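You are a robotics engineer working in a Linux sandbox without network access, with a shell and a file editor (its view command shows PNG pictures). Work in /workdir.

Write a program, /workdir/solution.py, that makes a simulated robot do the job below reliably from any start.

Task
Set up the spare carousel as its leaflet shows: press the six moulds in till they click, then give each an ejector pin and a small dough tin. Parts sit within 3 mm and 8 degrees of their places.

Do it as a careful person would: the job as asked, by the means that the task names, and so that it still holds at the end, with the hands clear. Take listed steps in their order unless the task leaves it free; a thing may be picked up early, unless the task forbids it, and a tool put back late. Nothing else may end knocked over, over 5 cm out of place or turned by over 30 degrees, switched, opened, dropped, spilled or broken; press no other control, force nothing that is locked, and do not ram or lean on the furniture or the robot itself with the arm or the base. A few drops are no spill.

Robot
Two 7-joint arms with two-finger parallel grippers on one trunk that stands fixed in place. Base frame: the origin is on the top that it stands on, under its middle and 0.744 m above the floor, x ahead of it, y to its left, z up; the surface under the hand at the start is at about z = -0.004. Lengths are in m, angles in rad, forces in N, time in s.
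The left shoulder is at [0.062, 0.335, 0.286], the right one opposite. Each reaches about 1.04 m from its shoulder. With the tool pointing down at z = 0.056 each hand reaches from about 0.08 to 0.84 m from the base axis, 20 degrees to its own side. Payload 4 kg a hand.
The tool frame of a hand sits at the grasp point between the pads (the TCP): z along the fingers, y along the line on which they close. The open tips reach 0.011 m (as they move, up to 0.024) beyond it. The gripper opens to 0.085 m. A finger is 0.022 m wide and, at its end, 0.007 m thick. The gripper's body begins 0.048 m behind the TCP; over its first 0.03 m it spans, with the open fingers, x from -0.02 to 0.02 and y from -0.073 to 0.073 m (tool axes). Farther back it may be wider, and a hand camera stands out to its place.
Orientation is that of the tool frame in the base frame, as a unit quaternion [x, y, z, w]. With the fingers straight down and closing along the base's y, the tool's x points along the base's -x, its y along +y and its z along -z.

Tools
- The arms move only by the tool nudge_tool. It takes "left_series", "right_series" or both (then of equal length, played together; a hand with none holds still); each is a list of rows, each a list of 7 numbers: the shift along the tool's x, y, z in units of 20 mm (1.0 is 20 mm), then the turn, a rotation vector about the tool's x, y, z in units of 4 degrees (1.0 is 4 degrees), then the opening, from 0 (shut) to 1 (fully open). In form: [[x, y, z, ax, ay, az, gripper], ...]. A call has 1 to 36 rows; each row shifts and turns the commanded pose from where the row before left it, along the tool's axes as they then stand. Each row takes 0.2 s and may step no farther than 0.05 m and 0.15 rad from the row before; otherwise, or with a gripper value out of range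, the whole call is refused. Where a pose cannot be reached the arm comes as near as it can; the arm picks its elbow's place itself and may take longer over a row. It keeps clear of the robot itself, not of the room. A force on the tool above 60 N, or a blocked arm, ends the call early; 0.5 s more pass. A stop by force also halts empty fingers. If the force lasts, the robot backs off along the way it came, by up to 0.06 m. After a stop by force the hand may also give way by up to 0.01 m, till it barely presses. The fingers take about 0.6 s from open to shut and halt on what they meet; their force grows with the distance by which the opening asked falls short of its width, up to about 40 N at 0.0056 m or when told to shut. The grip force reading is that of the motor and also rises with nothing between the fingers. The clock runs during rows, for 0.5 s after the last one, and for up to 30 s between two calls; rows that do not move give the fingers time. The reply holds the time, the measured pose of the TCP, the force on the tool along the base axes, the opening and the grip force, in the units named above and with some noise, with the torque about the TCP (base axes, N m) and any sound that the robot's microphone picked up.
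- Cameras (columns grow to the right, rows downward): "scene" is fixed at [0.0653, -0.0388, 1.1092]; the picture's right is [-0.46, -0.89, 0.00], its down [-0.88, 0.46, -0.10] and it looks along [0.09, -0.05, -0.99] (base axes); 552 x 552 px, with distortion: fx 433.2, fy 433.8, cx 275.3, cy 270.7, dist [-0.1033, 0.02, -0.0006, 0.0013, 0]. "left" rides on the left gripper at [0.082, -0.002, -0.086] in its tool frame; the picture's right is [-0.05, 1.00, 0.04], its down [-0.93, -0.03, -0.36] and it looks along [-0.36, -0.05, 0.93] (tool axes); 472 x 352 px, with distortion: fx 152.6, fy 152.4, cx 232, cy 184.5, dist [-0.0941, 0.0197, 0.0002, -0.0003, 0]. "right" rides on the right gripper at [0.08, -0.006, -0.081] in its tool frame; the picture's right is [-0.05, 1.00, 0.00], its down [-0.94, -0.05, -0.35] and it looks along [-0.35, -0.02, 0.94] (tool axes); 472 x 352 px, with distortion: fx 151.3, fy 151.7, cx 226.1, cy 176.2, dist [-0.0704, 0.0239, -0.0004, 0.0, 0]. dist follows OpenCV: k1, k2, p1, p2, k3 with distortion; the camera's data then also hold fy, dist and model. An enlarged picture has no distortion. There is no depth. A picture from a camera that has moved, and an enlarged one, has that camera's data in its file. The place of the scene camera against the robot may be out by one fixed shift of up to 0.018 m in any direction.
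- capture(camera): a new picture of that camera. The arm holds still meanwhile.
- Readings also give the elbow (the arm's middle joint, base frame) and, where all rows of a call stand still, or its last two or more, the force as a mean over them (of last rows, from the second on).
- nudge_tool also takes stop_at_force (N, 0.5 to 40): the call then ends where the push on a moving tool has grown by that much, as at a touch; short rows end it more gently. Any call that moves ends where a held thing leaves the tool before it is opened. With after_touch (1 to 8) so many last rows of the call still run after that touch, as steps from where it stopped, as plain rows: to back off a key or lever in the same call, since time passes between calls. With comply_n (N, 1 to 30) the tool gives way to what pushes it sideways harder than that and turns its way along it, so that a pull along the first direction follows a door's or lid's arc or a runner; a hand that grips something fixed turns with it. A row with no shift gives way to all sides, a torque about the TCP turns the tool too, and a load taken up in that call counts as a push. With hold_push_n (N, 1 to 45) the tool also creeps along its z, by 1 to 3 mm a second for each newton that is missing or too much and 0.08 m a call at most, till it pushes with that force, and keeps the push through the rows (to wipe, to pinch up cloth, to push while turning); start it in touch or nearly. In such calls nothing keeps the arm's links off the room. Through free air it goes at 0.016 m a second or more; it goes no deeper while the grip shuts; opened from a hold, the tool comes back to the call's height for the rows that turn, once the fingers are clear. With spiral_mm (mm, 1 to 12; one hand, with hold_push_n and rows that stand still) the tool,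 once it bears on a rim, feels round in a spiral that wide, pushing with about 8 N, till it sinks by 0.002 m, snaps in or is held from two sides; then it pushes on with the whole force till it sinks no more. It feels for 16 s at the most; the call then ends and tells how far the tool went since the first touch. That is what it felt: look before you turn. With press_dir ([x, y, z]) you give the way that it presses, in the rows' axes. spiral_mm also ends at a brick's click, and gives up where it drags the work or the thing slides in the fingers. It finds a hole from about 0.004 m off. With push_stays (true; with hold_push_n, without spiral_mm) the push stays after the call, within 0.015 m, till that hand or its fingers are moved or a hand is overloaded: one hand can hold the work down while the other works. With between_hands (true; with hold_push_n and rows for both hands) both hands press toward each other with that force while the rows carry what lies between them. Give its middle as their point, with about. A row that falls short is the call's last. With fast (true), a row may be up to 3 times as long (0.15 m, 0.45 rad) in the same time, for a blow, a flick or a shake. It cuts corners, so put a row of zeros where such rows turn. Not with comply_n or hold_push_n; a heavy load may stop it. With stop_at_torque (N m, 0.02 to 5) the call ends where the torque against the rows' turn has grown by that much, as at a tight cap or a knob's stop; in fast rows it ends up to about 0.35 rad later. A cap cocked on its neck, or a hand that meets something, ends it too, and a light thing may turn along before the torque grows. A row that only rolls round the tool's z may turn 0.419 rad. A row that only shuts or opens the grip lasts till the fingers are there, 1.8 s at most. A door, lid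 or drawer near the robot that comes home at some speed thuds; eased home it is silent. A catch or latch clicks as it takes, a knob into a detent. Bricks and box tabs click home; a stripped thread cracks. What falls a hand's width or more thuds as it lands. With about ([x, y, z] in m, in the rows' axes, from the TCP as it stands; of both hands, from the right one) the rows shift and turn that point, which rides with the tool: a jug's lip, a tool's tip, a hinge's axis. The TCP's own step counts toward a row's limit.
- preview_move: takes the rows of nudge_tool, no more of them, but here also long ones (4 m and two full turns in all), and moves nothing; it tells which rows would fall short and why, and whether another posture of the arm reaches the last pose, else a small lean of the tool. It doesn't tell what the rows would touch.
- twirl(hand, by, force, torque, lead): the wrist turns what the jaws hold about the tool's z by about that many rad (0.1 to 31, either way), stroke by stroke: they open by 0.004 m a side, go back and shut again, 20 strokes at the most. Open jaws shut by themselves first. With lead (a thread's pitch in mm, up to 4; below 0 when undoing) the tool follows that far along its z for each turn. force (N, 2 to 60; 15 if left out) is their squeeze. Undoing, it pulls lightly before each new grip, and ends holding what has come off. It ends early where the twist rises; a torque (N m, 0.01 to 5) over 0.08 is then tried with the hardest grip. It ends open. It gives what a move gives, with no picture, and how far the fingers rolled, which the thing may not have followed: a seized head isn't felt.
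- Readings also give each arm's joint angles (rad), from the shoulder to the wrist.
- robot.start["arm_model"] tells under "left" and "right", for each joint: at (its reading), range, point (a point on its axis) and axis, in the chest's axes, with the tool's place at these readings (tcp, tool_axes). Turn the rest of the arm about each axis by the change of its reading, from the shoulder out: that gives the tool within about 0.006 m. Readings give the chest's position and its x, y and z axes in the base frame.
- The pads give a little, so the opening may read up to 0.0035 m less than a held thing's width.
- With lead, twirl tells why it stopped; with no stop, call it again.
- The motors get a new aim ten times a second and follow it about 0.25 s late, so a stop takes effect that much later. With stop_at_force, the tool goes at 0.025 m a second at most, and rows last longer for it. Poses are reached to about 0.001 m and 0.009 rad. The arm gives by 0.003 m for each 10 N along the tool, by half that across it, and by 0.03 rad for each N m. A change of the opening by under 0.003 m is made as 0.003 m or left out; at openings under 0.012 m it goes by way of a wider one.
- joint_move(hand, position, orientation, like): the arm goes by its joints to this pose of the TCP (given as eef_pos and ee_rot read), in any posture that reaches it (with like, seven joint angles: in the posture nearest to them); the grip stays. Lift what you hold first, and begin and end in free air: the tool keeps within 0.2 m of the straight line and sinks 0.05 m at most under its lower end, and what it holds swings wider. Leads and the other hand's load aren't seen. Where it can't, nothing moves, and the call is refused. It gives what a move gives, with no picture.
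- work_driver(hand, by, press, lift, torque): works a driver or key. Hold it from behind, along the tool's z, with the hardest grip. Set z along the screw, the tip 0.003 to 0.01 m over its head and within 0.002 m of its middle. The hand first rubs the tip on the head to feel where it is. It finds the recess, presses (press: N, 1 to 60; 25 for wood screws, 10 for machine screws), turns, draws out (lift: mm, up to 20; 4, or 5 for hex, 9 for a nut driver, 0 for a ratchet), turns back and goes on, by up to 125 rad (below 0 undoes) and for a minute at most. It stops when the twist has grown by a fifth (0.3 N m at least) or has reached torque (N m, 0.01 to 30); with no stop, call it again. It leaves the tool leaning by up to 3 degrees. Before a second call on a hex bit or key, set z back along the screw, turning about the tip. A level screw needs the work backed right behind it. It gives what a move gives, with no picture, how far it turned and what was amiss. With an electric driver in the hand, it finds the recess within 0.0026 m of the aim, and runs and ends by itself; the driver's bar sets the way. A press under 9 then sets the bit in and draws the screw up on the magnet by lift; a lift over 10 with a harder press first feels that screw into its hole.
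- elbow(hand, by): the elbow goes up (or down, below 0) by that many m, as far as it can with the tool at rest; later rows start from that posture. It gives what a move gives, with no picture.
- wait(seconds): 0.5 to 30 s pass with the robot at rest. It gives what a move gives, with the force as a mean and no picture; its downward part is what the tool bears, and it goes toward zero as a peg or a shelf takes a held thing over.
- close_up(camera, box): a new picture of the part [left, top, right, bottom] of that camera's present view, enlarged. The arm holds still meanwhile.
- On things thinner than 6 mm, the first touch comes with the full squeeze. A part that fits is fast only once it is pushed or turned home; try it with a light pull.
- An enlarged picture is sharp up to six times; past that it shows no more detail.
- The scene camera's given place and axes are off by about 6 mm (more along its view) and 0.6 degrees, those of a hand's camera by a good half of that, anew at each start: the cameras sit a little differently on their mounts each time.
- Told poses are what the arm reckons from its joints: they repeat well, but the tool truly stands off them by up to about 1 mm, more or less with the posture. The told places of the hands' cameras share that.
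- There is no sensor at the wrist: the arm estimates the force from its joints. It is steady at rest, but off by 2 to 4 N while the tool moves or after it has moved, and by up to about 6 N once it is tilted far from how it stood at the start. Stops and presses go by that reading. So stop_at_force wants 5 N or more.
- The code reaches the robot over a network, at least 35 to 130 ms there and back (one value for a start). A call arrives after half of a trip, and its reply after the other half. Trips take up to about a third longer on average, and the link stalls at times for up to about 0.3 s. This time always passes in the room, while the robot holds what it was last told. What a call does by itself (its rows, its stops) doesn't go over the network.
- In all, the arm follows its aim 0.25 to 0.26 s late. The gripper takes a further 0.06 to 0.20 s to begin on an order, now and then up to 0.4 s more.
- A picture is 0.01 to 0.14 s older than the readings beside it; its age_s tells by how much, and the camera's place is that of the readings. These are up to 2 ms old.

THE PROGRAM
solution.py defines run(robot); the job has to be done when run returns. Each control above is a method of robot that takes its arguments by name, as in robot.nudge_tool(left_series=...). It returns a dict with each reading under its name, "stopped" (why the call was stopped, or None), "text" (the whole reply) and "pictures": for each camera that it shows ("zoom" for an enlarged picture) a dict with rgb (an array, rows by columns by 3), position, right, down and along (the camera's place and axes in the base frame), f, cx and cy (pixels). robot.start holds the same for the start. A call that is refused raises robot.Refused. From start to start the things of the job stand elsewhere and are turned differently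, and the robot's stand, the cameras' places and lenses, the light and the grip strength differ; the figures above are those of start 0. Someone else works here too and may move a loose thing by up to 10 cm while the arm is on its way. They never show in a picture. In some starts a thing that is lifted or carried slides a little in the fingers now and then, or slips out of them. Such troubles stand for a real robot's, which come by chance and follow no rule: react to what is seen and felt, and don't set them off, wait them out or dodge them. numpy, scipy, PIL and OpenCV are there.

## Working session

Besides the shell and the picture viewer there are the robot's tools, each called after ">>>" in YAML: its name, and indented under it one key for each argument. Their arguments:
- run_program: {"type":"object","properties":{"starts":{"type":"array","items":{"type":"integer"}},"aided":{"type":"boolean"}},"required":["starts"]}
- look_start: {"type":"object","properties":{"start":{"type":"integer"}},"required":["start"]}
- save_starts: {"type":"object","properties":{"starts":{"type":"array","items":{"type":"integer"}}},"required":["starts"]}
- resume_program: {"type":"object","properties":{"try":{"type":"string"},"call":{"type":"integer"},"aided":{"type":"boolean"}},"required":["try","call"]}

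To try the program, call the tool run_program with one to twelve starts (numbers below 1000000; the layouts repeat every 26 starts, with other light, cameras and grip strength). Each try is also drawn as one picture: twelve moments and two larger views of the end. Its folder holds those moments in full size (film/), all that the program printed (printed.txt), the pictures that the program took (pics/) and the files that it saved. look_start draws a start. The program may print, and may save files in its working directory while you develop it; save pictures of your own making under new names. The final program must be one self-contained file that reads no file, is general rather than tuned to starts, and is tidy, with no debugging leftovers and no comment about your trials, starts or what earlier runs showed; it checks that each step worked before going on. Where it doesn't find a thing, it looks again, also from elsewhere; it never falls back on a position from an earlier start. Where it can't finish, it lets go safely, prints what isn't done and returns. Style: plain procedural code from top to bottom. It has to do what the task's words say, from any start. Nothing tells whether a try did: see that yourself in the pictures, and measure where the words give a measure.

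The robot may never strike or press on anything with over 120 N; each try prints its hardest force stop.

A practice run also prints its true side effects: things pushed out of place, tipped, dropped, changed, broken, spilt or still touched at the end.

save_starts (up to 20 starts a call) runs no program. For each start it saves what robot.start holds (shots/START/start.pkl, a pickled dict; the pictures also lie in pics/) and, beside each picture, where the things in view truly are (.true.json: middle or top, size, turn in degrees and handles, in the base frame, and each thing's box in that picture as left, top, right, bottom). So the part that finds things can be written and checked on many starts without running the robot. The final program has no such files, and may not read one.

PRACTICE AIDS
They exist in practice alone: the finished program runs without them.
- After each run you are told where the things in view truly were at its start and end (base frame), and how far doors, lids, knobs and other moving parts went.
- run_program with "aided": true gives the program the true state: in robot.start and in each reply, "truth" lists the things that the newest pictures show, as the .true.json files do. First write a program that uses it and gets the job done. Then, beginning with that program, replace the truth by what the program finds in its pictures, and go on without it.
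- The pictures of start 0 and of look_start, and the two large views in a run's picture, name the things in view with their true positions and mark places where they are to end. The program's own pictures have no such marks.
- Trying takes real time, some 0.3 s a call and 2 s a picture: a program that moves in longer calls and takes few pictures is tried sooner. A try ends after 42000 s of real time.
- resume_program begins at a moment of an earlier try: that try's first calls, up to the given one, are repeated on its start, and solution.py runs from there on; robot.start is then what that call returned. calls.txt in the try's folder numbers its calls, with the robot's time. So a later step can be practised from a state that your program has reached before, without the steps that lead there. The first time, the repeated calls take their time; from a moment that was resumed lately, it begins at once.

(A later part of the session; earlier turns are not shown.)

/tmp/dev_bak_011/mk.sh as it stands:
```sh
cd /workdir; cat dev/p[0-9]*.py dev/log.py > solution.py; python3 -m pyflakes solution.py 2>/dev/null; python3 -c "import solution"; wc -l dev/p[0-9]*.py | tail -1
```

```bash
cd /workdir; cat dev/p3_arm.py dev/p4_move.py
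```

```text
# ---------------------------------------------------------------- a model of the arms

def pointing(heading, lean=0.0):
    """Tool axes for fingers that point down, with the camera toward heading and the tips leant that way."""
    heading, lean = np.broadcast_arrays(heading, lean)
    return Rotation.from_euler("ZY", np.stack([heading + np.pi, lean + np.pi], -1)).as_matrix()


def bearing_of(hand, place):
    offset = place - SHOULDER[hand]
    return np.arctan2(offset[..., 1], offset[..., 0])


def posture(hand, place, axes):
    """Joint angles with the elbow straight up, for a pose of the tool or for rows of poses."""
    wrist = place - WRIST_TO_TOOL * axes[..., 2]
    bearing = bearing_of(hand, wrist)
    out, up = apart(wrist, SHOULDER[hand]), wrist[..., 2] - SHOULDER[hand][2]
    bend = np.arccos(np.clip((out ** 2 + up ** 2 - UPPER_ARM ** 2 - FOREARM ** 2) / (2 * UPPER_ARM * FOREARM), -1, 1))
    pitch = np.arctan2(out, up) - np.arctan2(FOREARM * np.sin(bend), UPPER_ARM + FOREARM * np.cos(bend))
    forearm = Rotation.from_euler("ZY", np.stack([bearing, pitch + bend], -1))
    local = forearm.inv().as_matrix() @ (axes * [-1, -1, 1])
    roll = np.arctan(local[..., 1, 2] / (local[..., 0, 2] + 1e-9))
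    rest = Rotation.from_rotvec(-roll[..., None] * UP).as_matrix() @ local
    flex, spin = np.arctan2(rest[..., 0, 2], rest[..., 2, 2]), np.arctan2(rest[..., 1, 0], rest[..., 1, 1])
    side = SIDE[hand]
    return np.stack([side * bearing, pitch, 0 * pitch, bend, -side * roll, flex, -side * spin], -1)


def within_limits(joints, slack=0.0):
    return ((joints > LOWEST_JOINTS - slack) & (joints < HIGHEST_JOINTS + slack)).all(-1)


def links(hand, joints):
    """Elbow, wrist, tool place and tool axes for rows of joint angles."""
    side = SIDE[hand]
    angles = np.atleast_2d(joints) * [side, 1, -side, 1, -side, 1, -side]
    upper = Rotation.from_euler("ZY", angles[:, :2])
    forearm = upper * Rotation.from_euler("ZY", angles[:, 2:4])
    axes = (forearm * Rotation.from_euler("ZYZ", angles[:, 4:])).as_matrix() * [-1, -1, 1]
    elbow = SHOULDER[hand] + UPPER_ARM * upper.apply(UP)
    wrist = elbow + FOREARM * forearm.apply(UP)
    return elbow, wrist, wrist + WRIST_TO_TOOL * axes[..., 2], axes


def tip_reach(opening):
    """How far the finger tips reach beyond the tool's point."""
    return np.interp(opening, [0, 0.022, 0.04, 0.0545, 0.07, 0.085], [0.024, 0.0237, 0.0224, 0.0201, 0.0162, 0.0107])


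def hand_spheres(opening):
    """The hand as spheres in the tool frame, the fingers first: x, y, z, radius and the room wanted around each."""
    half, tip = opening / 2, tip_reach(opening)
    side = [(x, half + 0.004, tip - 0.004, 0.005, 0.01) for x in (-0.007, 0.007)]
    side += [(0, half + 0.005, tip - 0.019, 0.012, 0.01), (0, half + 0.012, tip - 0.037, 0.015, 0.012),
             (0, half + 0.017, tip - 0.055, 0.018, 0.015), (0, 0.05, -0.07, 0.023, 0.02),
             (0.055, 0.025, -0.152, 0.035, 0.04)]
    body = [(0, 0, -0.095, 0.042, 0.025), (-0.04, 0, -0.09, 0.026, 0.03), (0.087, 0, -0.097, 0.032, 0.04)]
    body += [(0, 0, z, 0.05, 0.04) for z in (-0.15, -0.2, -0.25, -0.31)]
    return np.array([(x, sign * y, *rest) for x, y, *rest in side for sign in (-1, 1)] + body)


def arm_spheres(hand, joints, spheres):
    """Middles (for each row of joints), radii and wanted room of the hand's spheres and the arm's."""
    elbow, wrist, place, axes = links(hand, joints)
    arm = [elbow + share * (wrist - elbow) for share in (0, 0.25, 0.5, 0.75)]
    arm += [elbow + share * (SHOULDER[hand] - elbow) for share in (0.2, 0.4)]
    middles = np.hstack([place[:, None] + spheres[:, :3] @ axes.transpose(0, 2, 1), np.stack(arm, 1)])
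    return middles, np.r_[spheres[:, 3], [0.06] * len(arm)], np.r_[spheres[:, 4], [0.04] * len(arm)]


def crowding(hand, joints, spheres, columns):
    """For each row of joints and each sphere: 0 with all the room it wants, 1 where it meets a column."""
    middles, radii, wanted = arm_spheres(hand, joints, spheres)
    result = np.zeros(middles.shape[:2])
    for index, points in enumerate(middles.transpose(1, 0, 2)):
        margin, centre = radii[index] + wanted[index], points.mean(0)
        near = columns[(columns[:, 3] > points[:, 2].min() - margin)
                       & (apart(columns, centre) - columns[:, 2] < apart(points, centre).max() + margin)]
        beside, above = apart(points[:, None], near) - near[:, 2], points[:, 2:] - near[:, 3]
        gaps = np.hypot(beside.clip(0), above.clip(0)) + np.maximum(beside, above).clip(None, 0)
        result[:, index] = (margin - gaps.min(1, initial=margin)) / wanted[index]
    return result


def part_column(job, part):
    slant = slant_of(part.axis)
    radius = (WIDTH[part.kind] + 0.6 * HEIGHT[part.kind] * np.sin(slant)) * job.scale / 2 + 0.002
    return (*middle_of(part)[:2], radius, part.top[2] + rest_height(part.kind, np.pi - slant) * job.scale)


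def obstacles(job, hand, other_joints, but=(9, 9)):
    """All that a hand has to keep clear of, as columns, but for the parts at one place."""
    middles, radii, _ = arm_spheres(other_hand(hand), other_joints, hand_spheres(FULL_OPENING))
    columns = TRUNK_COLUMNS + [(x, y, radius, 1.0) for (x, y, _), radius in zip(middles[0], radii)]
    x, y, top = job.middle
    columns += [(x, y, 9.0, bench_height(job)), (x, y, DISC_RADIUS * job.scale, top), (x, y, 0.012, top + 0.012)]
    columns += [(*seat[:2], 0.029 * job.scale, top + SEATED_TOP["tin" if count == 3 else "mould"] * job.scale)
                for seat, count in zip(job.seats, job.filled) if count and apart(seat, but) > 0.012]
    columns += [part_column(job, part) for part in job.loose if apart(part.top, but) > 0.012]
    return np.vstack([columns, job.clutter])


def other_hand(hand):
    return "left" if hand == "right" else "right"


def bench_height(job):
    return job.middle[2] - DISC_TOP * job.scale


def seated_top(job, kind, seat):
    return job.seats[seat] + SEATED_TOP[kind] * job.scale * UP


def waiting_seats(job, kind):
    return [seat for seat in range(6) if job.filled[seat] == KINDS.index(kind)]


def parking_pose(job, hand):
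    """An arm folded up, and swung outward as far as it takes to leave the work to the other one."""
    for bearing in SIDE[hand] * np.radians(np.arange(45, -86, -10)):
        place = SHOULDER[hand] * [1, 1, 0] + 0.3 * level(bearing) + SURVEY_HEIGHT * UP
        if apart(place, job.middle) > 0.85:
            break
    return place, pointing(bearing)


def detours(hand, joints):
    """A posture, and others with the tool raised above it or drawn toward the middle of its reach."""
    _, _, place, axes = links(hand, joints)
    inward = (0.38 - apart(place, SHOULDER[hand])) * level(bearing_of(hand, place))
    top = max(SURVEY_HEIGHT - place[0, 2], 0)
    places = np.vstack([place + share * inward + rise * UP for share, rise in
                        ((0, 0.05), (0.2, 0.1), (0.6, 0.03), (1, 0.06), (0, top), (1, top), (1.3, top))])
    others = posture(hand, places, axes)
    return [joints, *others[within_limits(others)]]


def route(hand, start, goal, spheres, columns):
    """The shortest way by the joints that is no tighter than its ends, as postures; None if all collide."""
    allowed = np.maximum(crowding(hand, [start, goal], spheres, columns).max(0), 0.3) + 0.1
    ways = [np.array([start, first, second, goal]) for first in detours(hand, start) for second in detours(hand, goal)]
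    best, least = None, 0.6
    for way in sorted(ways, key=lambda way: np.abs(np.diff(way, axis=0)).sum()):
        steps = [np.linspace(a, b, 2 + int(np.abs((b - a) * [4, 4, 4, 3, 2, 2, 1]).max() / 0.2))
                 for a, b in zip(way, way[1:])]
        excess = (crowding(hand, np.vstack(steps), spheres, columns) - allowed).max()
        if excess < least:
            best, least = way, excess
        if least <= 0:
            break
    return best


# ---------------------------------------------------------------- moving and looking

def command(job, control, **arguments):
    """Use a control, keep its readings and note a click; True unless it was stopped."""
    job.now = control(**arguments)
    heard = job.now["text"].partition("heard:")[2]
    job.clicked = job.clicked or "snap" in heard or "click" in heard
    return not job.now["stopped"]


def tool_pose(readings, hand):
    return np.array(readings[hand + "_eef_pos"]), Rotation.from_quat(readings[hand + "_ee_rot"]).as_matrix()


def nudge(job, hand, rows, **options):
    """Play rows of shifts (m) and turns (rad) in the tool's axes, with the jaws as last set."""
    series = [[*(row[:3] / 0.02), *(np.degrees(row[3:]) / 4), job.opening[hand] / FULL_OPENING] for row in rows]
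    return command(job, job.robot.nudge_tool, **{hand + "_series": np.array(series).tolist()}, **options)


def set_jaws(job, hand, opening):
    opening = float(np.clip(opening, 0, FULL_OPENING))
    if opening != job.opening[hand]:
        job.opening[hand] = opening
        nudge(job, hand, np.zeros((2, 6)))


def slide(job, hand, place, axes=None, step=0.02, **options):
    """A short straight move; True unless it was stopped."""
    here, turned = tool_pose(job.now, hand)
    spin = np.zeros(3) if axes is None else Rotation.from_matrix(turned.T @ axes).as_rotvec()
    count = min(1 + int(max(np.linalg.norm(place - here) / step, np.linalg.norm(spin) / 0.08)), 36)
    frames = turned @ Rotation.from_rotvec(np.outer(np.arange(count), spin / count)).as_matrix()
    return nudge(job, hand, np.c_[(place - here) @ frames, np.tile(spin, (count, 1))] / count, **options)


def lower(job, hand, place, axes, force, step=0.004):
    """Go toward a pose till something is met twice at the same height; how far above the pose that is."""
    height = np.inf
    for _ in range(4):
        free = slide(job, hand, place, axes, step, stop_at_force=force)
        before, height = height, job.now[hand + "_eef_pos"][2] - place[2]
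        if free or before - height < 0.001:
            break
    return height


def rise(job, hand, by):
    return slide(job, hand, tool_pose(job.now, hand)[0] + by * UP)


def swing(job, hand, joints):
    """Go to a posture by the joints; True if the arm got there. A late report of a lost part doesn't stop it."""
    _, _, places, frames = links(hand, joints)
    try:
        free = command(job, job.robot.joint_move, hand=hand, position=places[0].tolist(),
                       orientation=Rotation.from_matrix(frames[0]).as_quat().tolist(), like=joints.tolist())
    except job.robot.Refused:
        return False
    return free or ("left the tool" in job.now["text"] and not job.held and swing(job, hand, joints))


def travel(job, hand, place, axes):
    """Go to a pose in free air by a clear way; True if the tool got there."""
    goal = posture(hand, place, axes)
    start = np.array(job.now[hand + "_joint angles"])
    spheres = hand_spheres(job.now[hand + "_opening"])
    if job.held and job.held.hand == hand:
        spheres = np.vstack([spheres, (*middle_of(job.held), 0.03, 0.015)])
    columns = obstacles(job, hand, job.now[other_hand(hand) + "_joint angles"])
    way = route(hand, start, goal, spheres, columns) if within_limits(goal) else None
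    if way is None:
        return False
    job.parked.discard(hand)
    for first, second in zip(way, way[1:]):
        legs = int(np.ceil(np.abs((second - first) * [1, 1, 0.2, 0.7, 0.2, 0.2, 0.2]).max()))
        if not all(swing(job, hand, joints) for joints in np.linspace(first, second, legs + 1)[1:]):
            return False
    return np.linalg.norm(tool_pose(job.now, hand)[0] - place) < 0.01


def park(job, hand):
    if hand not in job.parked and travel(job, hand, *parking_pose(job, hand)):
        job.parked.add(hand)


def capture(job, hand):
    picture = as_picture(job.robot.capture(camera=hand)["pictures"][hand], hand)
    return correct(picture, job.camera_error.get(hand, np.zeros(6)))


def look(job, hand, points):
    """An enlarged picture from a hand's camera that takes in these points."""
    view = as_picture(job.robot.start["pictures"][hand])
    (first_place, first_axes), (place, axes) = tool_pose(job.robot.start, hand), tool_pose(job.now, hand)
    view.place, view.axes = place + axes @ first_axes.T @ (view.place - first_place), axes @ first_axes.T @ view.axes
    size = np.array(view.rgb.shape[1::-1])
    pixels = project(view, np.reshape(points, (-1, 3))).clip(0, size)
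    half = size * max((np.ptp(pixels, axis=0) / size).max(), 1 / 6) / 2
    middle = np.clip((pixels.min(0) + pixels.max(0)) / 2, half, size - half)
    box = np.round(np.r_[middle - half, middle + half]).astype(int).tolist()
    picture = as_picture(job.robot.close_up(camera=hand, box=box)["pictures"]["zoom"], hand)
    return correct(picture, job.camera_error.get(hand, np.zeros(6)))


def view_from_above(job, hand, target, radius, height, turn, aside=0.0):
    """Move over a target, as far as the arm's reach allows, and take its picture; None if it can't."""
    heading = bearing_of(hand, target) + turn
    wish = target - 0.025 * level(heading) + aside * level(heading + np.pi / 2)
    out = np.clip(apart(wish, SHOULDER[hand]), 0.27, 0.58) * level(bearing_of(hand, wish))
    park(job, other_hand(hand))
    if not travel(job, hand, SHOULDER[hand] * [1, 1, 0] + out + height * UP, pointing(heading)):
        return None
    set_jaws(job, hand, FULL_OPENING)
    return look(job, hand, around(target, radius))
```

```bash
cd /workdir; cat dev/p5_survey.py dev/p6_plan.py
```

```text
# ---------------------------------------------------------------- getting to know the bench

def raise_hands(job):
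    """Bring both hands above all that stands on the bench, and in from the wall."""
    for hand in SIDE:
        place, _ = tool_pose(job.now, hand)
        place[2] = SURVEY_HEIGHT
        slide(job, hand, place)
        slide(job, hand, place - max(apart(place, SHOULDER[hand]) - 0.42, 0) * level(bearing_of(hand, place)))


def stations(job, bearings):
    """Places high over the work from which to look: hand, bearing from its shoulder, and place."""
    for hand, degrees in product(("left", "right"), bearings):
        bearing = SIDE[hand] * np.radians(degrees)
        place = SHOULDER[hand] * [1, 1, 0] + 0.38 * level(bearing) + SURVEY_HEIGHT * UP
        if apart(place, job.middle) < 0.66:
            yield hand, bearing, place


def tiles(job, hand, bearing, place):
    """Two enlarged pictures of the bench under a station."""
    under = np.r_[place[:2], job.middle[2]]
    return [look(job, hand, around(under + out * level(bearing), 0.19)) for out in (-0.13, 0.2)]


def survey(job):
    """Pictures of the whole work place: sets of three for depth, and enlarged ones for the parts."""
    triples, enlarged = [], []
    for hand, bearing, place in stations(job, (60, 30, 0, -30, -60, -90, -120)):
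        park(job, other_hand(hand))
        heading = bearing + SIDE[hand] * np.pi / 2
        if travel(job, hand, place + 0.045 * level(bearing), pointing(heading)):
            enlarged += tiles(job, hand, bearing, place)
            outer = capture(job, hand)
            slide(job, hand, place)
            middle = capture(job, hand)
            slide(job, hand, place - 0.045 * level(heading))
            triples.append([middle, outer, capture(job, hand)])
    return triples, enlarged


def map_clutter(job, triples):
    """Columns for all that stands on the bench, and for the wall behind it."""
    columns = cloud_columns([raised_points(triple, bench_height(job)) for triple in triples])
    from_robot = apart(columns[:, None], np.array(TRUNK_COLUMNS)).min(1)
    wall = find_wall([triple[0] for triple in triples], [0.3, job.middle[1], bench_height(job)])
    job.clutter = np.vstack([columns[from_robot > 0.09], wall])


def clear_clutter(job, top, radius):
    """Drop the columns that only stand for a thing that is known by itself."""
    job.clutter = job.clutter[(apart(job.clutter, top) > radius + 0.022) | (job.clutter[:, 3] > top[2] + 0.03)]


def feel_disc(job, hand):
    """The height of the disc, by a light touch between its seats; None if that fails."""
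    between = (job.seats + np.roll(job.seats, 1, 0)) / 2
    spot = min(job.middle + 0.65 * (between - job.middle), key=lambda spot: abs(apart(spot, SHOULDER[hand]) - 0.4))
    axes = pointing(bearing_of(hand, spot) - 1.7)
    place = spot + tip_reach(0) * UP
    set_jaws(job, hand, 0)
    if not travel(job, hand, place + 0.04 * UP, axes):
        return None
    slide(job, hand, place + 0.018 * UP, axes, 0.005, stop_at_force=6)
    above = lower(job, hand, place - 0.02 * UP, axes, 5, 0.001) - 0.02
    rise(job, hand, 0.08)
    return spot[2] + above if abs(above) < 0.018 else None


def calibrate(job, hand):
    """Find how a hand's camera is mounted from views of the empty seats; the first hand also measures the disc."""
    sightings = []
    for height, turn, aside in ((0.22, 1.7, 0), (SURVEY_HEIGHT, 0.7, 0.12), (0.22, 0, 0),
                                (SURVEY_HEIGHT, -0.7, -0.12), (0.22, -1.7, 0)):
        picture = view_from_above(job, hand, job.middle, 0.135, height, turn, aside)
        pixels = sight_seats(picture, job.middle, 0.035) if picture else []
        if len(pixels) >= 3:
            sightings.append((picture, pixels))
    if len(sightings) < 3:
        return False
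    if job.camera_error:
        job.camera_error[hand] = adjust_camera(sightings, job.middle[2], 0.0001)[0]
        return True
    _, job.middle, turn, job.scale = adjust_camera(sightings, job.middle[2], 0.01)
    job.seats = seat_places(job.middle, turn, job.scale)
    clear_clutter(job, job.middle, DISC_RADIUS * job.scale)
    height = feel_disc(job, hand)
    if height is None:
        return False
    job.camera_error[hand], job.middle, turn, job.scale = adjust_camera(sightings, height, 0.0001)
    job.seats = seat_places(job.middle, turn, job.scale)
    return True


def remember(job, part):
    """Enter a part in the list of loose parts, unless it is only a detail of something else; True if it is entered."""
    middle = middle_of(part)
    near = [other for other in job.loose
            if apart(middle_of(other), middle) < 0.4 * (WIDTH[other.kind] + WIDTH[part.kind])]
    gaps = apart(job.clutter, middle) - job.clutter[:, 2]
    buried = np.sum((gaps < 0.009) & (job.clutter[:, 3] > middle[2] + 0.045)) > 1 or gaps.min() < -0.004
    outdone = [other for other in near if other.kind not in (part.kind, "pin")
               and (part.kind == "pin" or other.share > part.share)]
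    if buried or outdone or sum(apart(place, part.top) < 0.006 for place in job.missed) > 1:
        return False
    job.loose = [other for other in job.loose if not any(other is old for old in near)] + [part]
    clear_clutter(job, part.top, WIDTH[part.kind] * job.scale / 2)
    return True


def behind_carousel(job, picture, point):
    """Whether the line of sight to a point passes through the carousel or the parts on it."""
    pixel = project(picture, point)
    return any(apart(on_level(picture, pixel, job.middle[2] + above)[0], job.middle) < share * DISC_RADIUS * job.scale
               for above, share in ((0, 1.0), (SEATED_TOP["mould"] * any(job.filled), 0.95)))


def notice(job, picture):
    """Remember the parts that a picture shows standing on the bench or the tray."""
    for kind in KINDS[min(job.filled):]:
        height = bench_height(job) + (HEIGHT[kind] + TRAY_TOP * (kind == "tin")) * job.scale
        for part in sorted(upright_parts(picture, kind, job.scale, height), key=lambda part: part.share):
            if not behind_carousel(job, picture, part.top):
                remember(job, part)


def shows_part(job, picture, kind, top, reach):
    """The upright part that a picture shows near a place; None if there is none."""
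    top, share = fit_upright(picture, kind, job.scale, top, reach)
    if share > (0.3 if kind == "pin" else 0.4) and right_colour(picture, kind, top, 1.8):
        return SimpleNamespace(kind=kind, top=top, axis=UP, share=share)
    return None


def settle(job, part):
    """Bring a part's height into line with what it rests on; False if it can't be resting at that height."""
    lowest = part.top[2] - rest_height(part.kind, slant_of(part.axis)) * job.scale
    on_disc = apart(middle_of(part), job.middle) < DISC_RADIUS * job.scale and lowest > job.middle[2] - 0.015
    above = lowest - (job.middle[2] if on_disc else bench_height(job))
    if abs(above) < 0.004:
        part.top = part.top - above * UP
    return above < 0.035 if on_disc else -0.005 < above < 0.014


def newcomers(job, kind, near, known):
    """The loose parts around a place that stand where none of the known parts did."""
    return [part for part in job.loose if part.kind == kind and (part.share > 0.45 or part.axis[2] < 1)
            and apart(part.top, near) < 0.2 and not any(apart(part.top, other.top) < 0.015 for other in known)]


def find_fallen(job, kind, pics, near):
    """Remember the part, turned in any way, that some pictures of a place show besides all that is known."""
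    views = [top_view(pic, level_grid(near, 0.24, 0.0009)) for pic in pics]
    fixed = [SimpleNamespace(kind=name, top=seated_top(job, name, seat), axis=UP)
             for seat in range(6) for name in KINDS[:job.filled[seat]] or ["seat"]]
    for view in views:
        hide_edges(view, job.loose + fixed + [SimpleNamespace(kind="disc", top=job.middle, axis=UP)], job.scale)
    centres = level_grid(near + 0.015 * UP, 0.1, 0.1).reshape(-1, 3)
    over_disc = centres[apart(centres, job.middle) < DISC_RADIUS + 0.06] + DISC_TOP * UP
    for part in tumbled_parts(views, kind, job.scale, [*centres, *over_disc], near[2]):
        clear = all(apart(middle_of(other), middle_of(part)) > 0.02 for other in job.loose if other.kind == kind)
        on_tip = kind == "pin" and part.axis[2] > 0.8 and apart(job.seats, part.top).min() > 0.03
        if clear and not on_tip and convincing(pics, part, job.scale) and settle(job, part) and remember(job, part):
            break


def search(job, kind, near, known):
    """Look at a place from three sides for a part that has been moved, or has fallen in any way."""
    hand = min(job.camera_error, key=lambda hand: abs(apart(near, SHOULDER[hand]) - 0.42) + 0.1 * (hand in job.parked))
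    near = np.r_[near[:2], bench_height(job)]
    pics = list(filter(None, (view_from_above(job, hand, near, 0.15, 0.24, turn) for turn in (-1.6, 0, 1.6))))
    for picture in pics:
        notice(job, picture)
    for seat in waiting_seats(job, kind):
        parts = list(filter(None, (shows_part(job, pic, kind, seated_top(job, kind, seat), 0.002) for pic in pics)))
        if len(parts) > 1:
            remember(job, max(parts, key=lambda part: part.share))
    if len(pics) > 1 and not newcomers(job, kind, near, known):
        find_fallen(job, kind, pics, near)


def bare_spots(job, pictures):
    """Places among the moulds and pins where a picture shows nothing but the bench."""
    tops = np.reshape([part.top for part in job.loose if part.kind != "tin"], (-1, 3))
    return [spot for spot in level_grid([*job.middle[:2], bench_height(job)], 0.66, 0.06).reshape(-1, 3)
            if spot[0] > 0.08 and (apart(tops, spot) < 0.15).any()
            and any(in_view(pic, around(spot, 0.05)).all() and patch_look(pic, spot, 0.035)[1] < 0.04 for pic in pictures)]


def explore(job):
    """Find the carousel, the things around it and the loose parts; False if the carousel isn't found."""
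    job.middle, _ = find_disc([as_picture(picture) for picture in job.robot.start["pictures"].values()])
    raise_hands(job)
    triples, enlarged = survey(job)
    map_clutter(job, triples)
    for hand in sorted(SIDE, key=lambda hand: apart(job.middle, SHOULDER[hand])):
        if apart(job.middle, SHOULDER[hand]) < 0.78 and not calibrate(job, hand):
            calibrate(job, hand)
    for picture in enlarged:
        notice(job, correct(picture, job.camera_error.get(picture.hand, np.zeros(6))))
    job.bare = bare_spots(job, enlarged)
    return bool(job.camera_error)


# ---------------------------------------------------------------- choosing grips

def grip_on(job, kind, by_foot=False):
    width, depth, bite, squeeze = GRIPS[kind][by_foot]
    return SimpleNamespace(width=width * job.scale, depth=depth, bite=bite, squeeze=squeeze)


def grip_place(job, part, grip, axes):
    """Where the tool stands when it pinches a part; a low part is taken nearer to the fingers' lower corners."""
    pinch = part.top - grip.depth * part.axis
    room = rest_height(part.kind, slant_of(part.axis)) * job.scale - grip.depth * part.axis[2] - TIP_ROOM
    corner = finger_corner(axes, grip.bite)
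    back = np.clip(1 + room / np.minimum(corner[..., 2:], -1e-3), 0, 1)
    return pinch - back * corner - (tip_reach(grip.width) - grip.bite) * axes[..., 2]


def finger_corner(axes, reach):
    """The way to the fingers' lower corners from a point on the tool's axis, so far behind their tips."""
    return reach * axes[..., 2] - 0.011 * np.clip(10 * axes[..., 2:, 0], -1, 1) * axes[..., 0]


def hover_place(place, axes):
    """Where the tool stands to get a good view of a place at which it works."""
    return place - LIFT * axes[..., 2] - 0.012 * axes[..., 0] + 0.04 * axes[..., 2:, 0] ** 4 * UP


def pose_costs(hand, places, axes, opening, columns):
    """How tight and awkward it is to work at each of some poses; infinite where it can't be done."""
    joints, above, hover = (posture(hand, points, axes)
                            for points in (places, places + LIFT * UP, hover_place(places, axes)))
    usable = within_limits(np.array([joints, above, hover])).all(0) & (axes[:, 2, 2] < -0.3)
    usable &= np.ptp([joints[:, 4], above[:, 4], hover[:, 4]], axis=0) < 0.8
    costs = np.full(len(places), np.inf)
    if usable.any():
        joints = joints[usable]
        tight = np.maximum(*(crowding(hand, rows, hand_spheres(opening), columns) for rows in (joints, hover[usable])))
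        awkward = 0.02 * joints[:, 6] ** 2 + 0.1 * joints[:, 4] ** 2 + 4 * (joints[:, 3] - 2.42).clip(0)
        risky = (tight ** 2).sum(1) + 30 * (tight[:, FINGER_SPHERES:].max(1) - 0.6).clip(0)
        costs[usable] = np.where(tight.max(1) > 1, np.inf, risky + awkward)
    return costs


def best_heading(job, hand, part, grip, lean):
    """Cost and tool axes of the roomiest way to hold a part where it is, with this lean against its axis."""
    tilt = Rotation.from_euler("ZY", [np.arctan2(part.axis[1], part.axis[0]), slant_of(part.axis)])
    axes = tilt.as_matrix() @ pointing(np.arange(36) * np.pi / 18, lean)
    places = grip_place(job, part, grip, axes)
    columns = obstacles(job, hand, posture(other_hand(hand), *parking_pose(job, other_hand(hand))), part.top)
    costs = pose_costs(hand, places, axes, grip.width + JAW_ROOM, columns) + 3 * abs(axes[:, 2, 1])
    for failed_hand, failed_place, failed_axes in job.failed:
        alike = (apart(places, failed_place) < 0.02) & (np.abs(axes - failed_axes).max((1, 2)) < 0.35)
        costs += 2.0 * alike * (failed_hand == hand)
    return costs.min() + 0.2 * (hand in job.parked), axes[costs.argmin()]


def plan_seating(job, kind, parts):
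    """The part, seat, hand and tool axes to go on with, so that the other parts find seats too; or None."""
    seats = waiting_seats(job, kind) if parts else []
    seated = [SimpleNamespace(kind=kind, top=seated_top(job, kind, seat), axis=UP) for seat in seats]
    costs, plans = np.full((len(parts), len(seats)), 100.0), {}
    grip = grip_on(job, kind)
    for lean, hand in product(LEANS, job.camera_error):
        takes, puts = ([best_heading(job, hand, part, grip, lean) for part in group] for group in (parts, seated))
        for row, column in np.ndindex(costs.shape):
            cost = takes[row][0] + puts[column][0] + 2 * lean ** 2 + 0.5 * abs(lean)
            if cost < costs[row, column] and parts[row].axis[2] >= -0.3:
                costs[row, column] = cost
                plans[row, column] = SimpleNamespace(hand=hand, part=parts[row], seat=seats[column], cost=cost,
                                                     grip=grip, take_axes=takes[row][1], put_axes=puts[column][1])
    costs += np.reshape([4 * max(0.55 - part.share, 0) for part in parts], (-1, 1))
    pairs = [pair for pair in zip(*linear_sum_assignment(costs)) if pair in plans]
    return plans[min(pairs, key=lambda pair: costs[pair])] if pairs else None


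def rest_costs(kind, slants):
    """How bad it is to set a part down at these slants: it should stay so, and be as upright as can be."""
    return 20 * (np.abs(slants[:, None] - RESTS[kind]) + 0.4 * RESTS[kind]).min(1)


def plan_turning(job, kind, parts):
    """The part, hand, grip and tool axes with which to lay a part down elsewhere, better turned; or None."""
    plans = []
    for part, hand, lean in product(parts, job.camera_error, np.radians(np.arange(-180, 180, 10))):
        upturned = bool(part.axis[2] < -0.3)
        for by_foot in {upturned, upturned or kind == "pin" and bool(part.axis[2] < 0.7)}:
            grip = grip_on(job, kind, by_foot)
            cost, axes = best_heading(job, hand, part, grip, lean)
            cost += rest_costs(kind, np.arccos(np.cos(BENCH_LEANS[1:-1] - lean))).min()
            if cost < np.inf and (not by_foot or np.cos(lean) < 0.2):
                plans.append(SimpleNamespace(hand=hand, part=part, seat=None, cost=cost, grip=grip, take_axes=axes))
    return min(plans, key=lambda plan: plan.cost, default=None)


def choose(job, kind):
    """What to do next with a part of this kind, or None. Fallen parts come first, as they may be in the way."""
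    parts = [part for part in job.loose if part.kind == kind]
    fallen = [part for part in parts if part.axis[2] < 0.97 or part.top[2] > job.middle[2]]
    return (plan_seating(job, kind, fallen) or plan_turning(job, kind, fallen)
            or plan_seating(job, kind, parts) or plan_turning(job, kind, parts))


def resting_pose(job):
    """The tool's pose that lays the held part on a bare spot, with room to take it again; or None."""
    held, columns = job.held, obstacles(job, job.held.hand, job.now[other_hand(job.held.hand) + "_joint angles"])
    axes = pointing(*np.array(list(product(np.arange(12) * np.pi / 6, BENCH_LEANS))).T)
    slanted = axes @ held.axis
    unrest = rest_costs(held.kind, slant_of(slanted))
    tops = slanted * [1, 1, 0] * HEIGHT[held.kind] / 2 + np.outer(rest_height(held.kind, slant_of(slanted)), UP)
    again = pointing(np.arctan2(-slanted[:, 1], -slanted[:, 0]), 0.85)
    raised, opening, poses = columns[columns[:, 3] > bench_height(job)], WIDTH[held.kind] * job.scale + JAW_ROOM, []
    for spot in job.bare:
        places = spot + tops * job.scale - axes @ held.top
        costs = unrest + pose_costs(held.hand, places + 0.004 * UP, axes, opening, columns)
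        costs += pose_costs(held.hand, spot + 0.03 * UP + 0 * tops, again, opening, columns).clip(0, 6)
        costs += 150 * max(0.06 - (apart(raised, spot) - raised[:, 2]).min(), 0)
        poses += [pose for pose in zip(costs, places, axes) if pose[0] < np.inf]
    return min(poses, key=lambda pose: pose[0])[1:] if poses else None
```

```bash
cd /workdir; cat dev/p7_job.py; cat dev/log.py; cat dev/mk.sh
```

```text
# ---------------------------------------------------------------- taking

def look_again(job, hand, part, radius):
    """A loose part as a new picture shows it; None if it is no longer there."""
    picture = look(job, hand, around(part.top, radius))
    notice(job, picture)
    job.loose = [other for other in job.loose if apart(other.top, part.top) > 0.018]
    if part.axis[2] == 1:
        found = shows_part(job, picture, part.kind, part.top, 0.018)
        if found and part.kind != "pin":
            found.top = fit_depth(picture, part.kind, job.scale, found.top)
    else:
        tops = level_grid(part.top, 0.012, 0.001).reshape(-1, 3)
        top, axis, share = fit_pose([picture], part.kind, job.scale, tops, part.axis)
        top = on_level(picture, project(picture, top), part.top[2])[0]
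        found = SimpleNamespace(kind=part.kind, top=top, axis=axis, share=share) if share > 0.25 else None
    if found and remember(job, found):
        return found
    job.missed.append(part.top)
    return None


def approach(job, plan):
    """Bring the open hand over the part."""
    place = grip_place(job, plan.part, plan.grip, plan.take_axes)
    job.failed.append((plan.hand, place, plan.take_axes))
    park(job, other_hand(plan.hand))
    set_jaws(job, plan.hand, plan.grip.width + JAW_ROOM)
    return travel(job, plan.hand, hover_place(place, plan.take_axes), plan.take_axes)


def has_room(job, hand, part, place, axes):
    columns = obstacles(job, hand, job.now[other_hand(hand) + "_joint angles"], part.top)
    return crowding(hand, posture(hand, place + 0.002 * UP, axes), hand_spheres(job.opening[hand]), columns).max() <= 1


def still_held(job):
    if job.held and (job.now[job.held.hand + "_grasp_force"] < 6 or job.now[job.held.hand + "_opening"] < 0.003):
        job.held = None
    return job.held is not None


def pinch(job, hand, part, grip):
    """Shut the jaws on a part, and open them again unless they find its width."""
    set_jaws(job, hand, grip.width - grip.squeeze)
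    if -0.0045 < job.now[hand + "_opening"] - grip.width < 0.003:
        here, turned = tool_pose(job.now, hand)
        beside = (part.top - grip.depth * part.axis - here) @ turned * [0, 1, 0]
        job.held = SimpleNamespace(hand=hand, kind=part.kind, top=(part.top - here) @ turned - beside,
                                   axis=part.axis @ turned)
    if still_held(job):
        job.failed.pop()
    else:
        set_jaws(job, hand, grip.width + JAW_ROOM)
    job.loose = [other for other in job.loose if other is not part]


def lift(job, hand, part, place, axes):
    """Lift the hand from a grip; a part that reaches under the disc is drawn out first."""
    *middle, radius, top = part_column(job, part)
    under = DISC_RADIUS * job.scale + radius - apart(middle, job.middle)
    if job.held and under > 0 and top < job.middle[2]:
        place = place + under * unit(np.r_[middle - job.middle[:2], 0])
        slide(job, hand, place + 0.002 * UP, axes, 0.005)
    slide(job, hand, place + CARRY_HEIGHT * job.scale * UP, axes, 0.015)


def take(job, plan):
    """Go down to a part in two steps with a look before each, pinch it and lift it; True if it is in the fingers."""
    hand, part, axes = plan.hand, plan.part, plan.take_axes
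    place = grip_place(job, part, plan.grip, axes)
    rim_on_ground = part.kind == "tin" and part.axis[2] < -0.3
    for radius, above in ((0.075, 0.035), (0.045, -0.003 * rim_on_ground)):
        part = look_again(job, hand, part, radius)
        if part is None:
            break
        askew = (part.axis @ axes[:, 1]) * np.cross(part.axis, axes[:, 1])
        axes = Rotation.from_rotvec(askew).as_matrix() @ axes
        place = grip_place(job, part, plan.grip, axes)
        if not has_room(job, hand, part, place, axes):
            break
        slide(job, hand, place + (above + 0.018) * UP, axes, 0.01)
        if lower(job, hand, place + above * UP, axes, 6) > 0.004:
            break
    else:
        pinch(job, hand, part, plan.grip)
    lift(job, hand, plan.part, place, axes)
    return still_held(job)


# ---------------------------------------------------------------- placing

def aim(job, plan):
    """The tool's pose that seats the held part, from a picture of the part and of its place; None if that is hidden."""
    held = job.held
    here, turned = tool_pose(job.now, held.hand)
    under = "seat" if held.kind == "mould" else "mould"
    top, target = here + turned @ held.top, seated_top(job, under, plan.seat)
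    picture = look(job, held.hand, [around(top, 0.035), around(target, 0.04)])
    top, axis, share = fit_held(picture, held.kind, job.scale, top, turned @ held.axis, turned)
    if share > 0.3:
        held.top, held.axis = (top - here) @ turned, axis @ turned
    target, share = fit_upright(picture, under, job.scale, target, 0.008)
    if share < 0.3:
        return None
    job.seats[plan.seat, :2] = target[:2]
    tilt = np.cross(plan.put_axes @ held.axis, UP)
    axes = Rotation.from_rotvec(tilt * (np.linalg.norm(tilt) > 0.04)).as_matrix() @ plan.put_axes
    return seated_top(job, held.kind, plan.seat) - axes @ held.top, axes


def press(job, hand, force):
    """Push down harder step by step, yielding sideways, till there is a click, this force or a slide; ease off."""
    place, axes = tool_pose(job.now, hand)
    steps = []
    while not job.clicked and len(steps) < 30 and job.now[hand + "_eef_pos"][2] > place[2] - 0.007:
        felt = np.array(job.now[hand + "_wrist_force"])
        if np.linalg.norm(felt) > force:
            break
        steps.append(np.r_[(0.00015 * felt * [1, 1, 0] - 0.0025 * UP) @ axes, np.zeros(3)])
        if not nudge(job, hand, steps[-1:]):
            return
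    if steps:
        nudge(job, hand, -np.array(steps[::-1]))


def insert_mould(job, hand, place, axes):
    """Feel the mould's spigot into its seat and press it down; True if it is in the seat."""
    if lower(job, hand, place, axes, 10, 0.002) > 0.0035 and still_held(job):
        nudge(job, hand, np.zeros((3, 6)), hold_push_n=12, spiral_mm=4, press_dir=(-UP @ axes).tolist())
    if job.now[hand + "_eef_pos"][2] > place[2] + 0.0035 or not still_held(job):
        return False
    press(job, hand, 36)
    return True


def press_home(job, seat):
    """Press a mould that stands in its seat down with the finger tips on its floor."""
    floor = SimpleNamespace(kind="mould", top=seated_top(job, "mould", seat), axis=UP)
    choices = [(*best_heading(job, hand, floor, grip_on(job, "mould"), lean), hand, lean)
               for hand, lean in product(job.camera_error, LEANS)]
    _, axes, hand, _ = min(choices, key=lambda choice: choice[0] + 5 * abs(choice[3]))
    place = floor.top - MOULD_FLOOR * job.scale * UP - tip_reach(0) * axes[:, 2]
    park(job, other_hand(hand))
    set_jaws(job, hand, 0.0075)
    if travel(job, hand, place + 0.04 * UP, axes):
        lower(job, hand, place - 0.003 * UP, axes, 8, 0.003)
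        press(job, hand, 52)
        rise(job, hand, 0.07)


def set_in(job, hand, place, axes, seat):
    """Lower a pin or a tin into its mould as far as the fingers can go; True if nothing was in the way."""
    corner = place + finger_corner(axes, tip_reach(job.now[hand + "_opening"]))
    short = max(seated_top(job, "mould", seat)[2] + TIP_ROOM - corner[2], 0)
    return lower(job, hand, place + short * UP, axes, 5, 0.002) < 0.003


def is_seated(job, hand, kind, seat):
    """Whether a picture shows the part straight and at its depth in its place."""
    top = seated_top(job, kind, seat)
    part = shows_part(job, look(job, hand, around(top, 0.042)), kind, top, 0.005)
    return part is not None and apart(part.top, top) < 0.0022


def secure(job, hand, kind, seat):
    """Count a part that has clicked or is seen in its place; a mould that hasn't clicked is pressed first."""
    if not job.clicked and not is_seated(job, hand, kind, seat):
        return False
    if kind == "mould" and not job.clicked:
        press_home(job, seat)
        if not job.clicked:
            print("A mould was pressed down with full force, but no click was heard.")
    job.filled[seat] += 1
    job.loose = [part for part in job.loose if apart(part.top, job.seats[seat]) > 0.012]
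    return True


def put(job, plan):
    """Bring the held part to its seat, leave it there and check it; True if it is seated."""
    hand, kind, axes = plan.hand, job.held.kind, plan.put_axes
    over = np.r_[job.seats[plan.seat, :2], bench_height(job) + (CARRY_HEIGHT + HEIGHT[kind]) * job.scale]
    over -= axes @ job.held.top
    behind = over - (0.04 + 0.06 * axes[2, 0]) * unit(axes[:, 0] * [1, 1, 0])
    stand = behind if within_limits(posture(hand, behind, axes)) else over
    for _ in range(3):
        pose = travel(job, hand, stand, plan.put_axes) and still_held(job) and aim(job, plan)
        if not pose or not within_limits(posture(hand, *pose), 0.05):
            break
        place, axes = pose
        slide(job, hand, np.r_[place[:2], max(over[2], place[2] + ENTRY[kind] + 0.01)], axes, 0.015)
        if still_held(job) and slide(job, hand, place + ENTRY[kind] * UP, axes, 0.008) and still_held(job):
            if insert_mould(job, hand, place, axes) if kind == "mould" else set_in(job, hand, place, axes, plan.seat):
                set_jaws(job, hand, WIDTH[kind] * job.scale + 0.008)
        rise(job, hand, ENTRY[kind] + 0.025)
        if not still_held(job):
            slide(job, hand, hover_place(place, axes), axes)
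            return secure(job, hand, kind, plan.seat)
    return False


def set_down(job, origin):
    """Lay the held part on a bare spot, or else back at the pose where it was taken, and let go of it."""
    hand, kind = job.held.hand, job.held.kind
    for place, axes in filter(None, (resting_pose(job), origin)):
        if travel(job, hand, place + CARRY_HEIGHT * UP, axes) or not still_held(job):
            break
    if still_held(job):
        here, axes = tool_pose(job.now, hand)
        lower(job, hand, np.r_[here[:2], place[2] - 0.002], axes, 5)
    job.held = None
    set_jaws(job, hand, WIDTH[kind] * job.scale + JAW_ROOM)
    rise(job, hand, CARRY_HEIGHT)


# ---------------------------------------------------------------- the job

def carry_out(job, plan):
    """Seat a part or turn it over, and look for it if it has ended up anywhere but in a seat."""
    kind, hand = plan.part.kind, plan.hand
    others = [part for part in job.loose if part is not plan.part]
    job.clicked = False
    if not approach(job, plan):
        return
    for seat in waiting_seats(job, kind):
        if apart(plan.part.top, job.seats[seat]) < 0.004 and secure(job, hand, kind, seat):
            return
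    if take(job, plan) and plan.seat is not None and put(job, plan):
        return
    if still_held(job):
        set_down(job, (grip_place(job, plan.part, plan.grip, plan.take_axes), plan.take_axes))
    here, _ = tool_pose(job.now, hand)
    if not newcomers(job, kind, here, others):
        job.mishaps.append(here)
        search(job, kind, here, others)


def search_everywhere(job, kind):
    """Search the work place spot by spot, from where parts went missing, till there is something to do."""
    spots = [spot for spot in level_grid([0.3, job.middle[1], 0], 0.66, 0.22).reshape(-1, 3)
             if spot[0] > 0 and apart(spot, job.middle) < 0.7 and apart(spot, list(SHOULDER.values())).min() < 0.72]
    for spot in sorted(spots, key=lambda spot: apart(spot, job.mishaps or [job.middle]).min()):
        search(job, kind, spot, job.loose)
        plan = choose(job, kind)
        if plan:
            return plan
    return None


def fill(job, kind):
    """Give every seat its part of this kind; True if all have it."""
    for _ in range(24):
        plan = waiting_seats(job, kind) and (choose(job, kind) or search_everywhere(job, kind))
        if not plan:
            break
        carry_out(job, plan)
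    return not waiting_seats(job, kind)


def run(robot):
    job = SimpleNamespace(robot=robot, now=robot.start, clicked=False, held=None, parked=set(), camera_error={},
                          opening=dict.fromkeys(SIDE, FULL_OPENING), scale=1.0, middle=None, seats=np.zeros((6, 3)),
                          filled=[0] * 6, loose=[], clutter=np.zeros((0, 4)), bare=[], failed=[], missed=[],
                          mishaps=[])
    if not explore(job):
        print("Not done: the carousel wasn't found.")
        return
    for kind in KINDS:
        if not fill(job, kind):
            break
    for hand in SIDE:
        park(job, hand)
    for index, kind in enumerate(KINDS):
        lacking = sum(count <= index for count in job.filled)
        if lacking:
            print(f"Not done: {lacking} of the six seats lack their {kind}.")


# ---- dev logging
np.set_printoptions(precision=4, suppress=True, linewidth=200)
_command = command
_N = [0]
def command(job, control, **a):
    _N[0] += 1
    hand = a.get("hand") or ("left" if "left_series" in a else "right")
    rows = a.get(hand + "_series")
    what = "jm %s q %s" % (np.array(a["position"]), np.round(a["like"], 2)) if "like" in a else "nudge n%d d%s g%.1f %s" % (len(rows), np.round(np.sum(rows, 0)[:3] * 20, 1), rows[-1][6] * 85, {k: v for k, v in a.items() if "series" not in k and "dir" not in k} or "") if rows else str(a)
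    try:
        ok = _command(job, control, **a)
    except job.robot.Refused as e:
        print("  !! REFUSED", hand, what, e)
        raise
    r = job.now
    x = [l for l in r["text"].split("\n") if not l.startswith(("t:", "left_", "right_", "chest", "left joints", "right joints"))]
    x = [l[:18] + "..force" if "changed by as much" in l else l for l in x]
    print("   #%d %.0f %s %s -> %s F%s op %.1f/%.0f q3 %.2f %s" % (_N[0], r["t"], hand[0], what, np.array(r[hand + "_eef_pos"]), r[hand + "_wrist_force"], r[hand + "_opening"] * 1000, r[hand + "_grasp_force"], r[hand + "_joint angles"][2], x or ""))
    return ok
def _wrap(name, before=None, after=None):
    f = globals().get(name)
    def g(*a, **k):
        if before: before(*a, **k)
        r = f(*a, **k)
        if after: after(r, *a, **k)
        return r
    if f: globals()[name] = g
def _count(*a, **k): _N[0] += 1
def _loose(job): return " | ".join(k + " " + " ".join("%d,%d(%.2f%s)" % (p.top[0] * 1000, p.top[1] * 1000, p.share, "" if p.axis[2] > .97 else " ax%s" % np.round(p.axis, 2)) for p in job.loose if p.kind == k) for k in KINDS)
_S = {}
def _save(job):
    import pickle, copy
    _S[_N[0]] = copy.deepcopy({k: v for k, v in vars(job).items() if k not in ("robot", "now")} | {"now": {k: v for k, v in job.now.items() if k != "pictures"}})
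_wrap("capture", _count)
_wrap("look", _count, lambda r, job, *a: (print("   #%d look" % _N[0]), _save(job)))
_wrap("explore", None, lambda r, job: print("EXPLORED", r, job.middle, "scale %.4f" % job.scale, job.camera_error, "\nLOOSE", _loose(job)))
def _lean(axes, axis): return np.degrees(np.arctan2(axis @ axes[:, 0], -axis @ axes[:, 2]))
_T = [0]
def _tic(*a): _T[0] = __import__("time").time()
def _toc(): return "%.1fs" % (__import__("time").time() - _T[0])
_wrap("choose", _tic, lambda p, job, kind: (_save(job), print("PLAN #%d" % _N[0], kind, job.filled, *((p.hand, p.part.top, "" if p.part.axis[2] == 1 else np.round(p.part.axis, 2), "seat", p.seat, "tilt %.0f lean %.0f cost %.2f" % (_lean(p.take_axes, UP), _lean(p.take_axes, p.part.axis), p.cost)) if p else ("NONE", _loose(job))), _toc())))
_wrap("take", None, lambda r, job, *a: r or print("TAKE FAILED #%d" % _N[0], _loose(job)))
_wrap("put", lambda *a: _P.append(1), lambda r, job, *a: (_P.clear(), r or print("PUT FAILED #%d" % _N[0])))
_wrap("travel", None, lambda r, job, hand, place, axes: r or print("TRAVEL FAILED #%d" % _N[0], hand, place))
_wrap("look_again", None, lambda r, job, hand, part, *a: print("  AGAIN", *(("d", (r.top - part.top) * 1000, "" if r.axis[2] == 1 else np.round(r.axis, 2), "%.2f" % r.share) if r else ("GONE",))))
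_wrap("has_room", None, lambda r, *a: r or print("NO ROOM #%d" % _N[0]))
_wrap("search", lambda job, kind, *a: print("SEARCH #%d" % _N[0], kind, a[0]), lambda r, job, kind, *a: print("FOUND #%d" % _N[0], _loose(job).split(" | ")[KINDS.index(kind)]))
_wrap("tumbled_parts", _tic, lambda r, *a: print("  TUMBLED", _toc(), *("%.2f %s %s" % (p.share, np.round(p.top * 1000), np.round(p.axis, 2)) for p in r[:2])))
_wrap("fit_held", None, lambda r, pic, kind, scale, top, axis, T: print("AIM held d", (r[0] - top) @ T * 1000, "axis", axis @ T, r[1] @ T, "share %.2f" % r[2]))
_A = []
_wrap("aim", lambda job, plan: _A.append(job.seats[plan.seat].copy()), lambda r, job, plan: print("AIM target", (job.seats[plan.seat] - _A[-1]) * 1000) if r else print("NO TARGET #%d" % _N[0]))
_L = [None]
_wrap("fit_upright", None, lambda r, *a: _L.__setitem__(0, r))
_wrap("is_seated", None, lambda r, job, hand, kind, seat: print("SEATED" if r else "NOT SEATED #%d" % _N[0], kind, (_L[0][0] - seated_top(job, kind, seat)) * 1000, "%.2f" % _L[0][1]))
_wrap("press_home", None, lambda r, job, *a: print("HOME PRESS #%d" % _N[0], job.clicked))
_wrap("resting_pose", None, lambda r, job: print("REST #%d" % _N[0], *((r[0], "tilt %.0f" % _lean(r[1], UP), "axis", np.round(r[1] @ job.held.axis, 2)) if r else ("NONE",))))
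_fill = fill
def fill(job, kind):
    r = _fill(job, kind)
    if not r: print("STAGE FAILED", kind)
    return (r or GO_ON) and kind != STOP_AFTER
_P = []
_travel = travel
_R = []
def travel(job, hand, place, axes):
    """let go of parts on the way on purpose, to practise recovery"""
    if not _R: _R.append(np.random.default_rng(SEED + int(job.robot.start["pictures"]["left"]["f"] * 1000)))
    rng = _R[0]
    if job.held and _P and _P.pop() and rng.random() < DROP[job.held.kind] and abs(_lean(tool_pose(job.now, hand)[1], UP) - _lean(axes, UP)) < 20:
        here, turned = tool_pose(job.now, hand)
        d = unit((place - here) * [1, 1, 0]); u = rng.uniform(-0.3, 1)
        if u > 0: _travel(job, hand, here + max(u * np.linalg.norm(place - here) - 0.09, 0) * d, turned if u < 0.5 else axes)
        step = list(d * (u > 0) * 0.03 @ tool_pose(job.now, hand)[1] / 0.02) + [0, 0, 0]
        g = job.opening[hand] / FULL_OPENING; o = min((job.now[hand + "_opening"] + 0.008) / FULL_OPENING, 1)
        print("DROPPING #%d u %.2f" % (_N[0], u))
        command(job, job.robot.nudge_tool, **{hand + "_series": [[float(x) for x in r] for r in [step + [g], step + [g], step + [o], [0] * 6 + [o], [0] * 6 + [o]]]})
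        job.opening[hand] = o * FULL_OPENING
        return False
    return _travel(job, hand, place, axes)
_TRUTH = {}
_everywhere = search_everywhere
def search_everywhere(job, kind):
    """cut short in practice"""
    if not SHORT: return _everywhere(job, kind)
    for spot in (job.mishaps[-1:] + [job.middle]):
        search(job, kind, spot, job.loose)
        plan = choose(job, kind)
        if plan: return plan
SHORT = False
WEAK = 99
_press = press
def press(job, hand, force): return _press(job, hand, min(force, WEAK) if job.held else force)
GO_ON = True
STOP_AFTER = None
SEED = 0
DROP = {"mould": 0, "pin": 0, "tin": 0}
_run = run
def run(robot):
    import traceback, pickle
    class Proxy:
        def __getattr__(self, name):
            if name != "close_up": return getattr(robot, name)
            def close_up(**k):
                r = robot.close_up(**k); _TRUTH[_N[0]] = r.get("truth"); return r
            return close_up
    try:
        _run(Proxy())
    except Exception:
        traceback.print_exc(file=__import__("sys").stdout)
        print("CRASH")
    pickle.dump(_S, open("states.pkl", "wb"))
    pickle.dump(_TRUTH, open("truth.pkl", "wb"))
    print("END #%d" % _N[0])
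    print("=" * 1500)
cd /workdir; cat dev/p[0-9]*.py dev/log.py > solution.py; echo "$1" >> solution.py; python3 -c "import solution"; wc -l dev/p[0-9]*.py | tail -1
```

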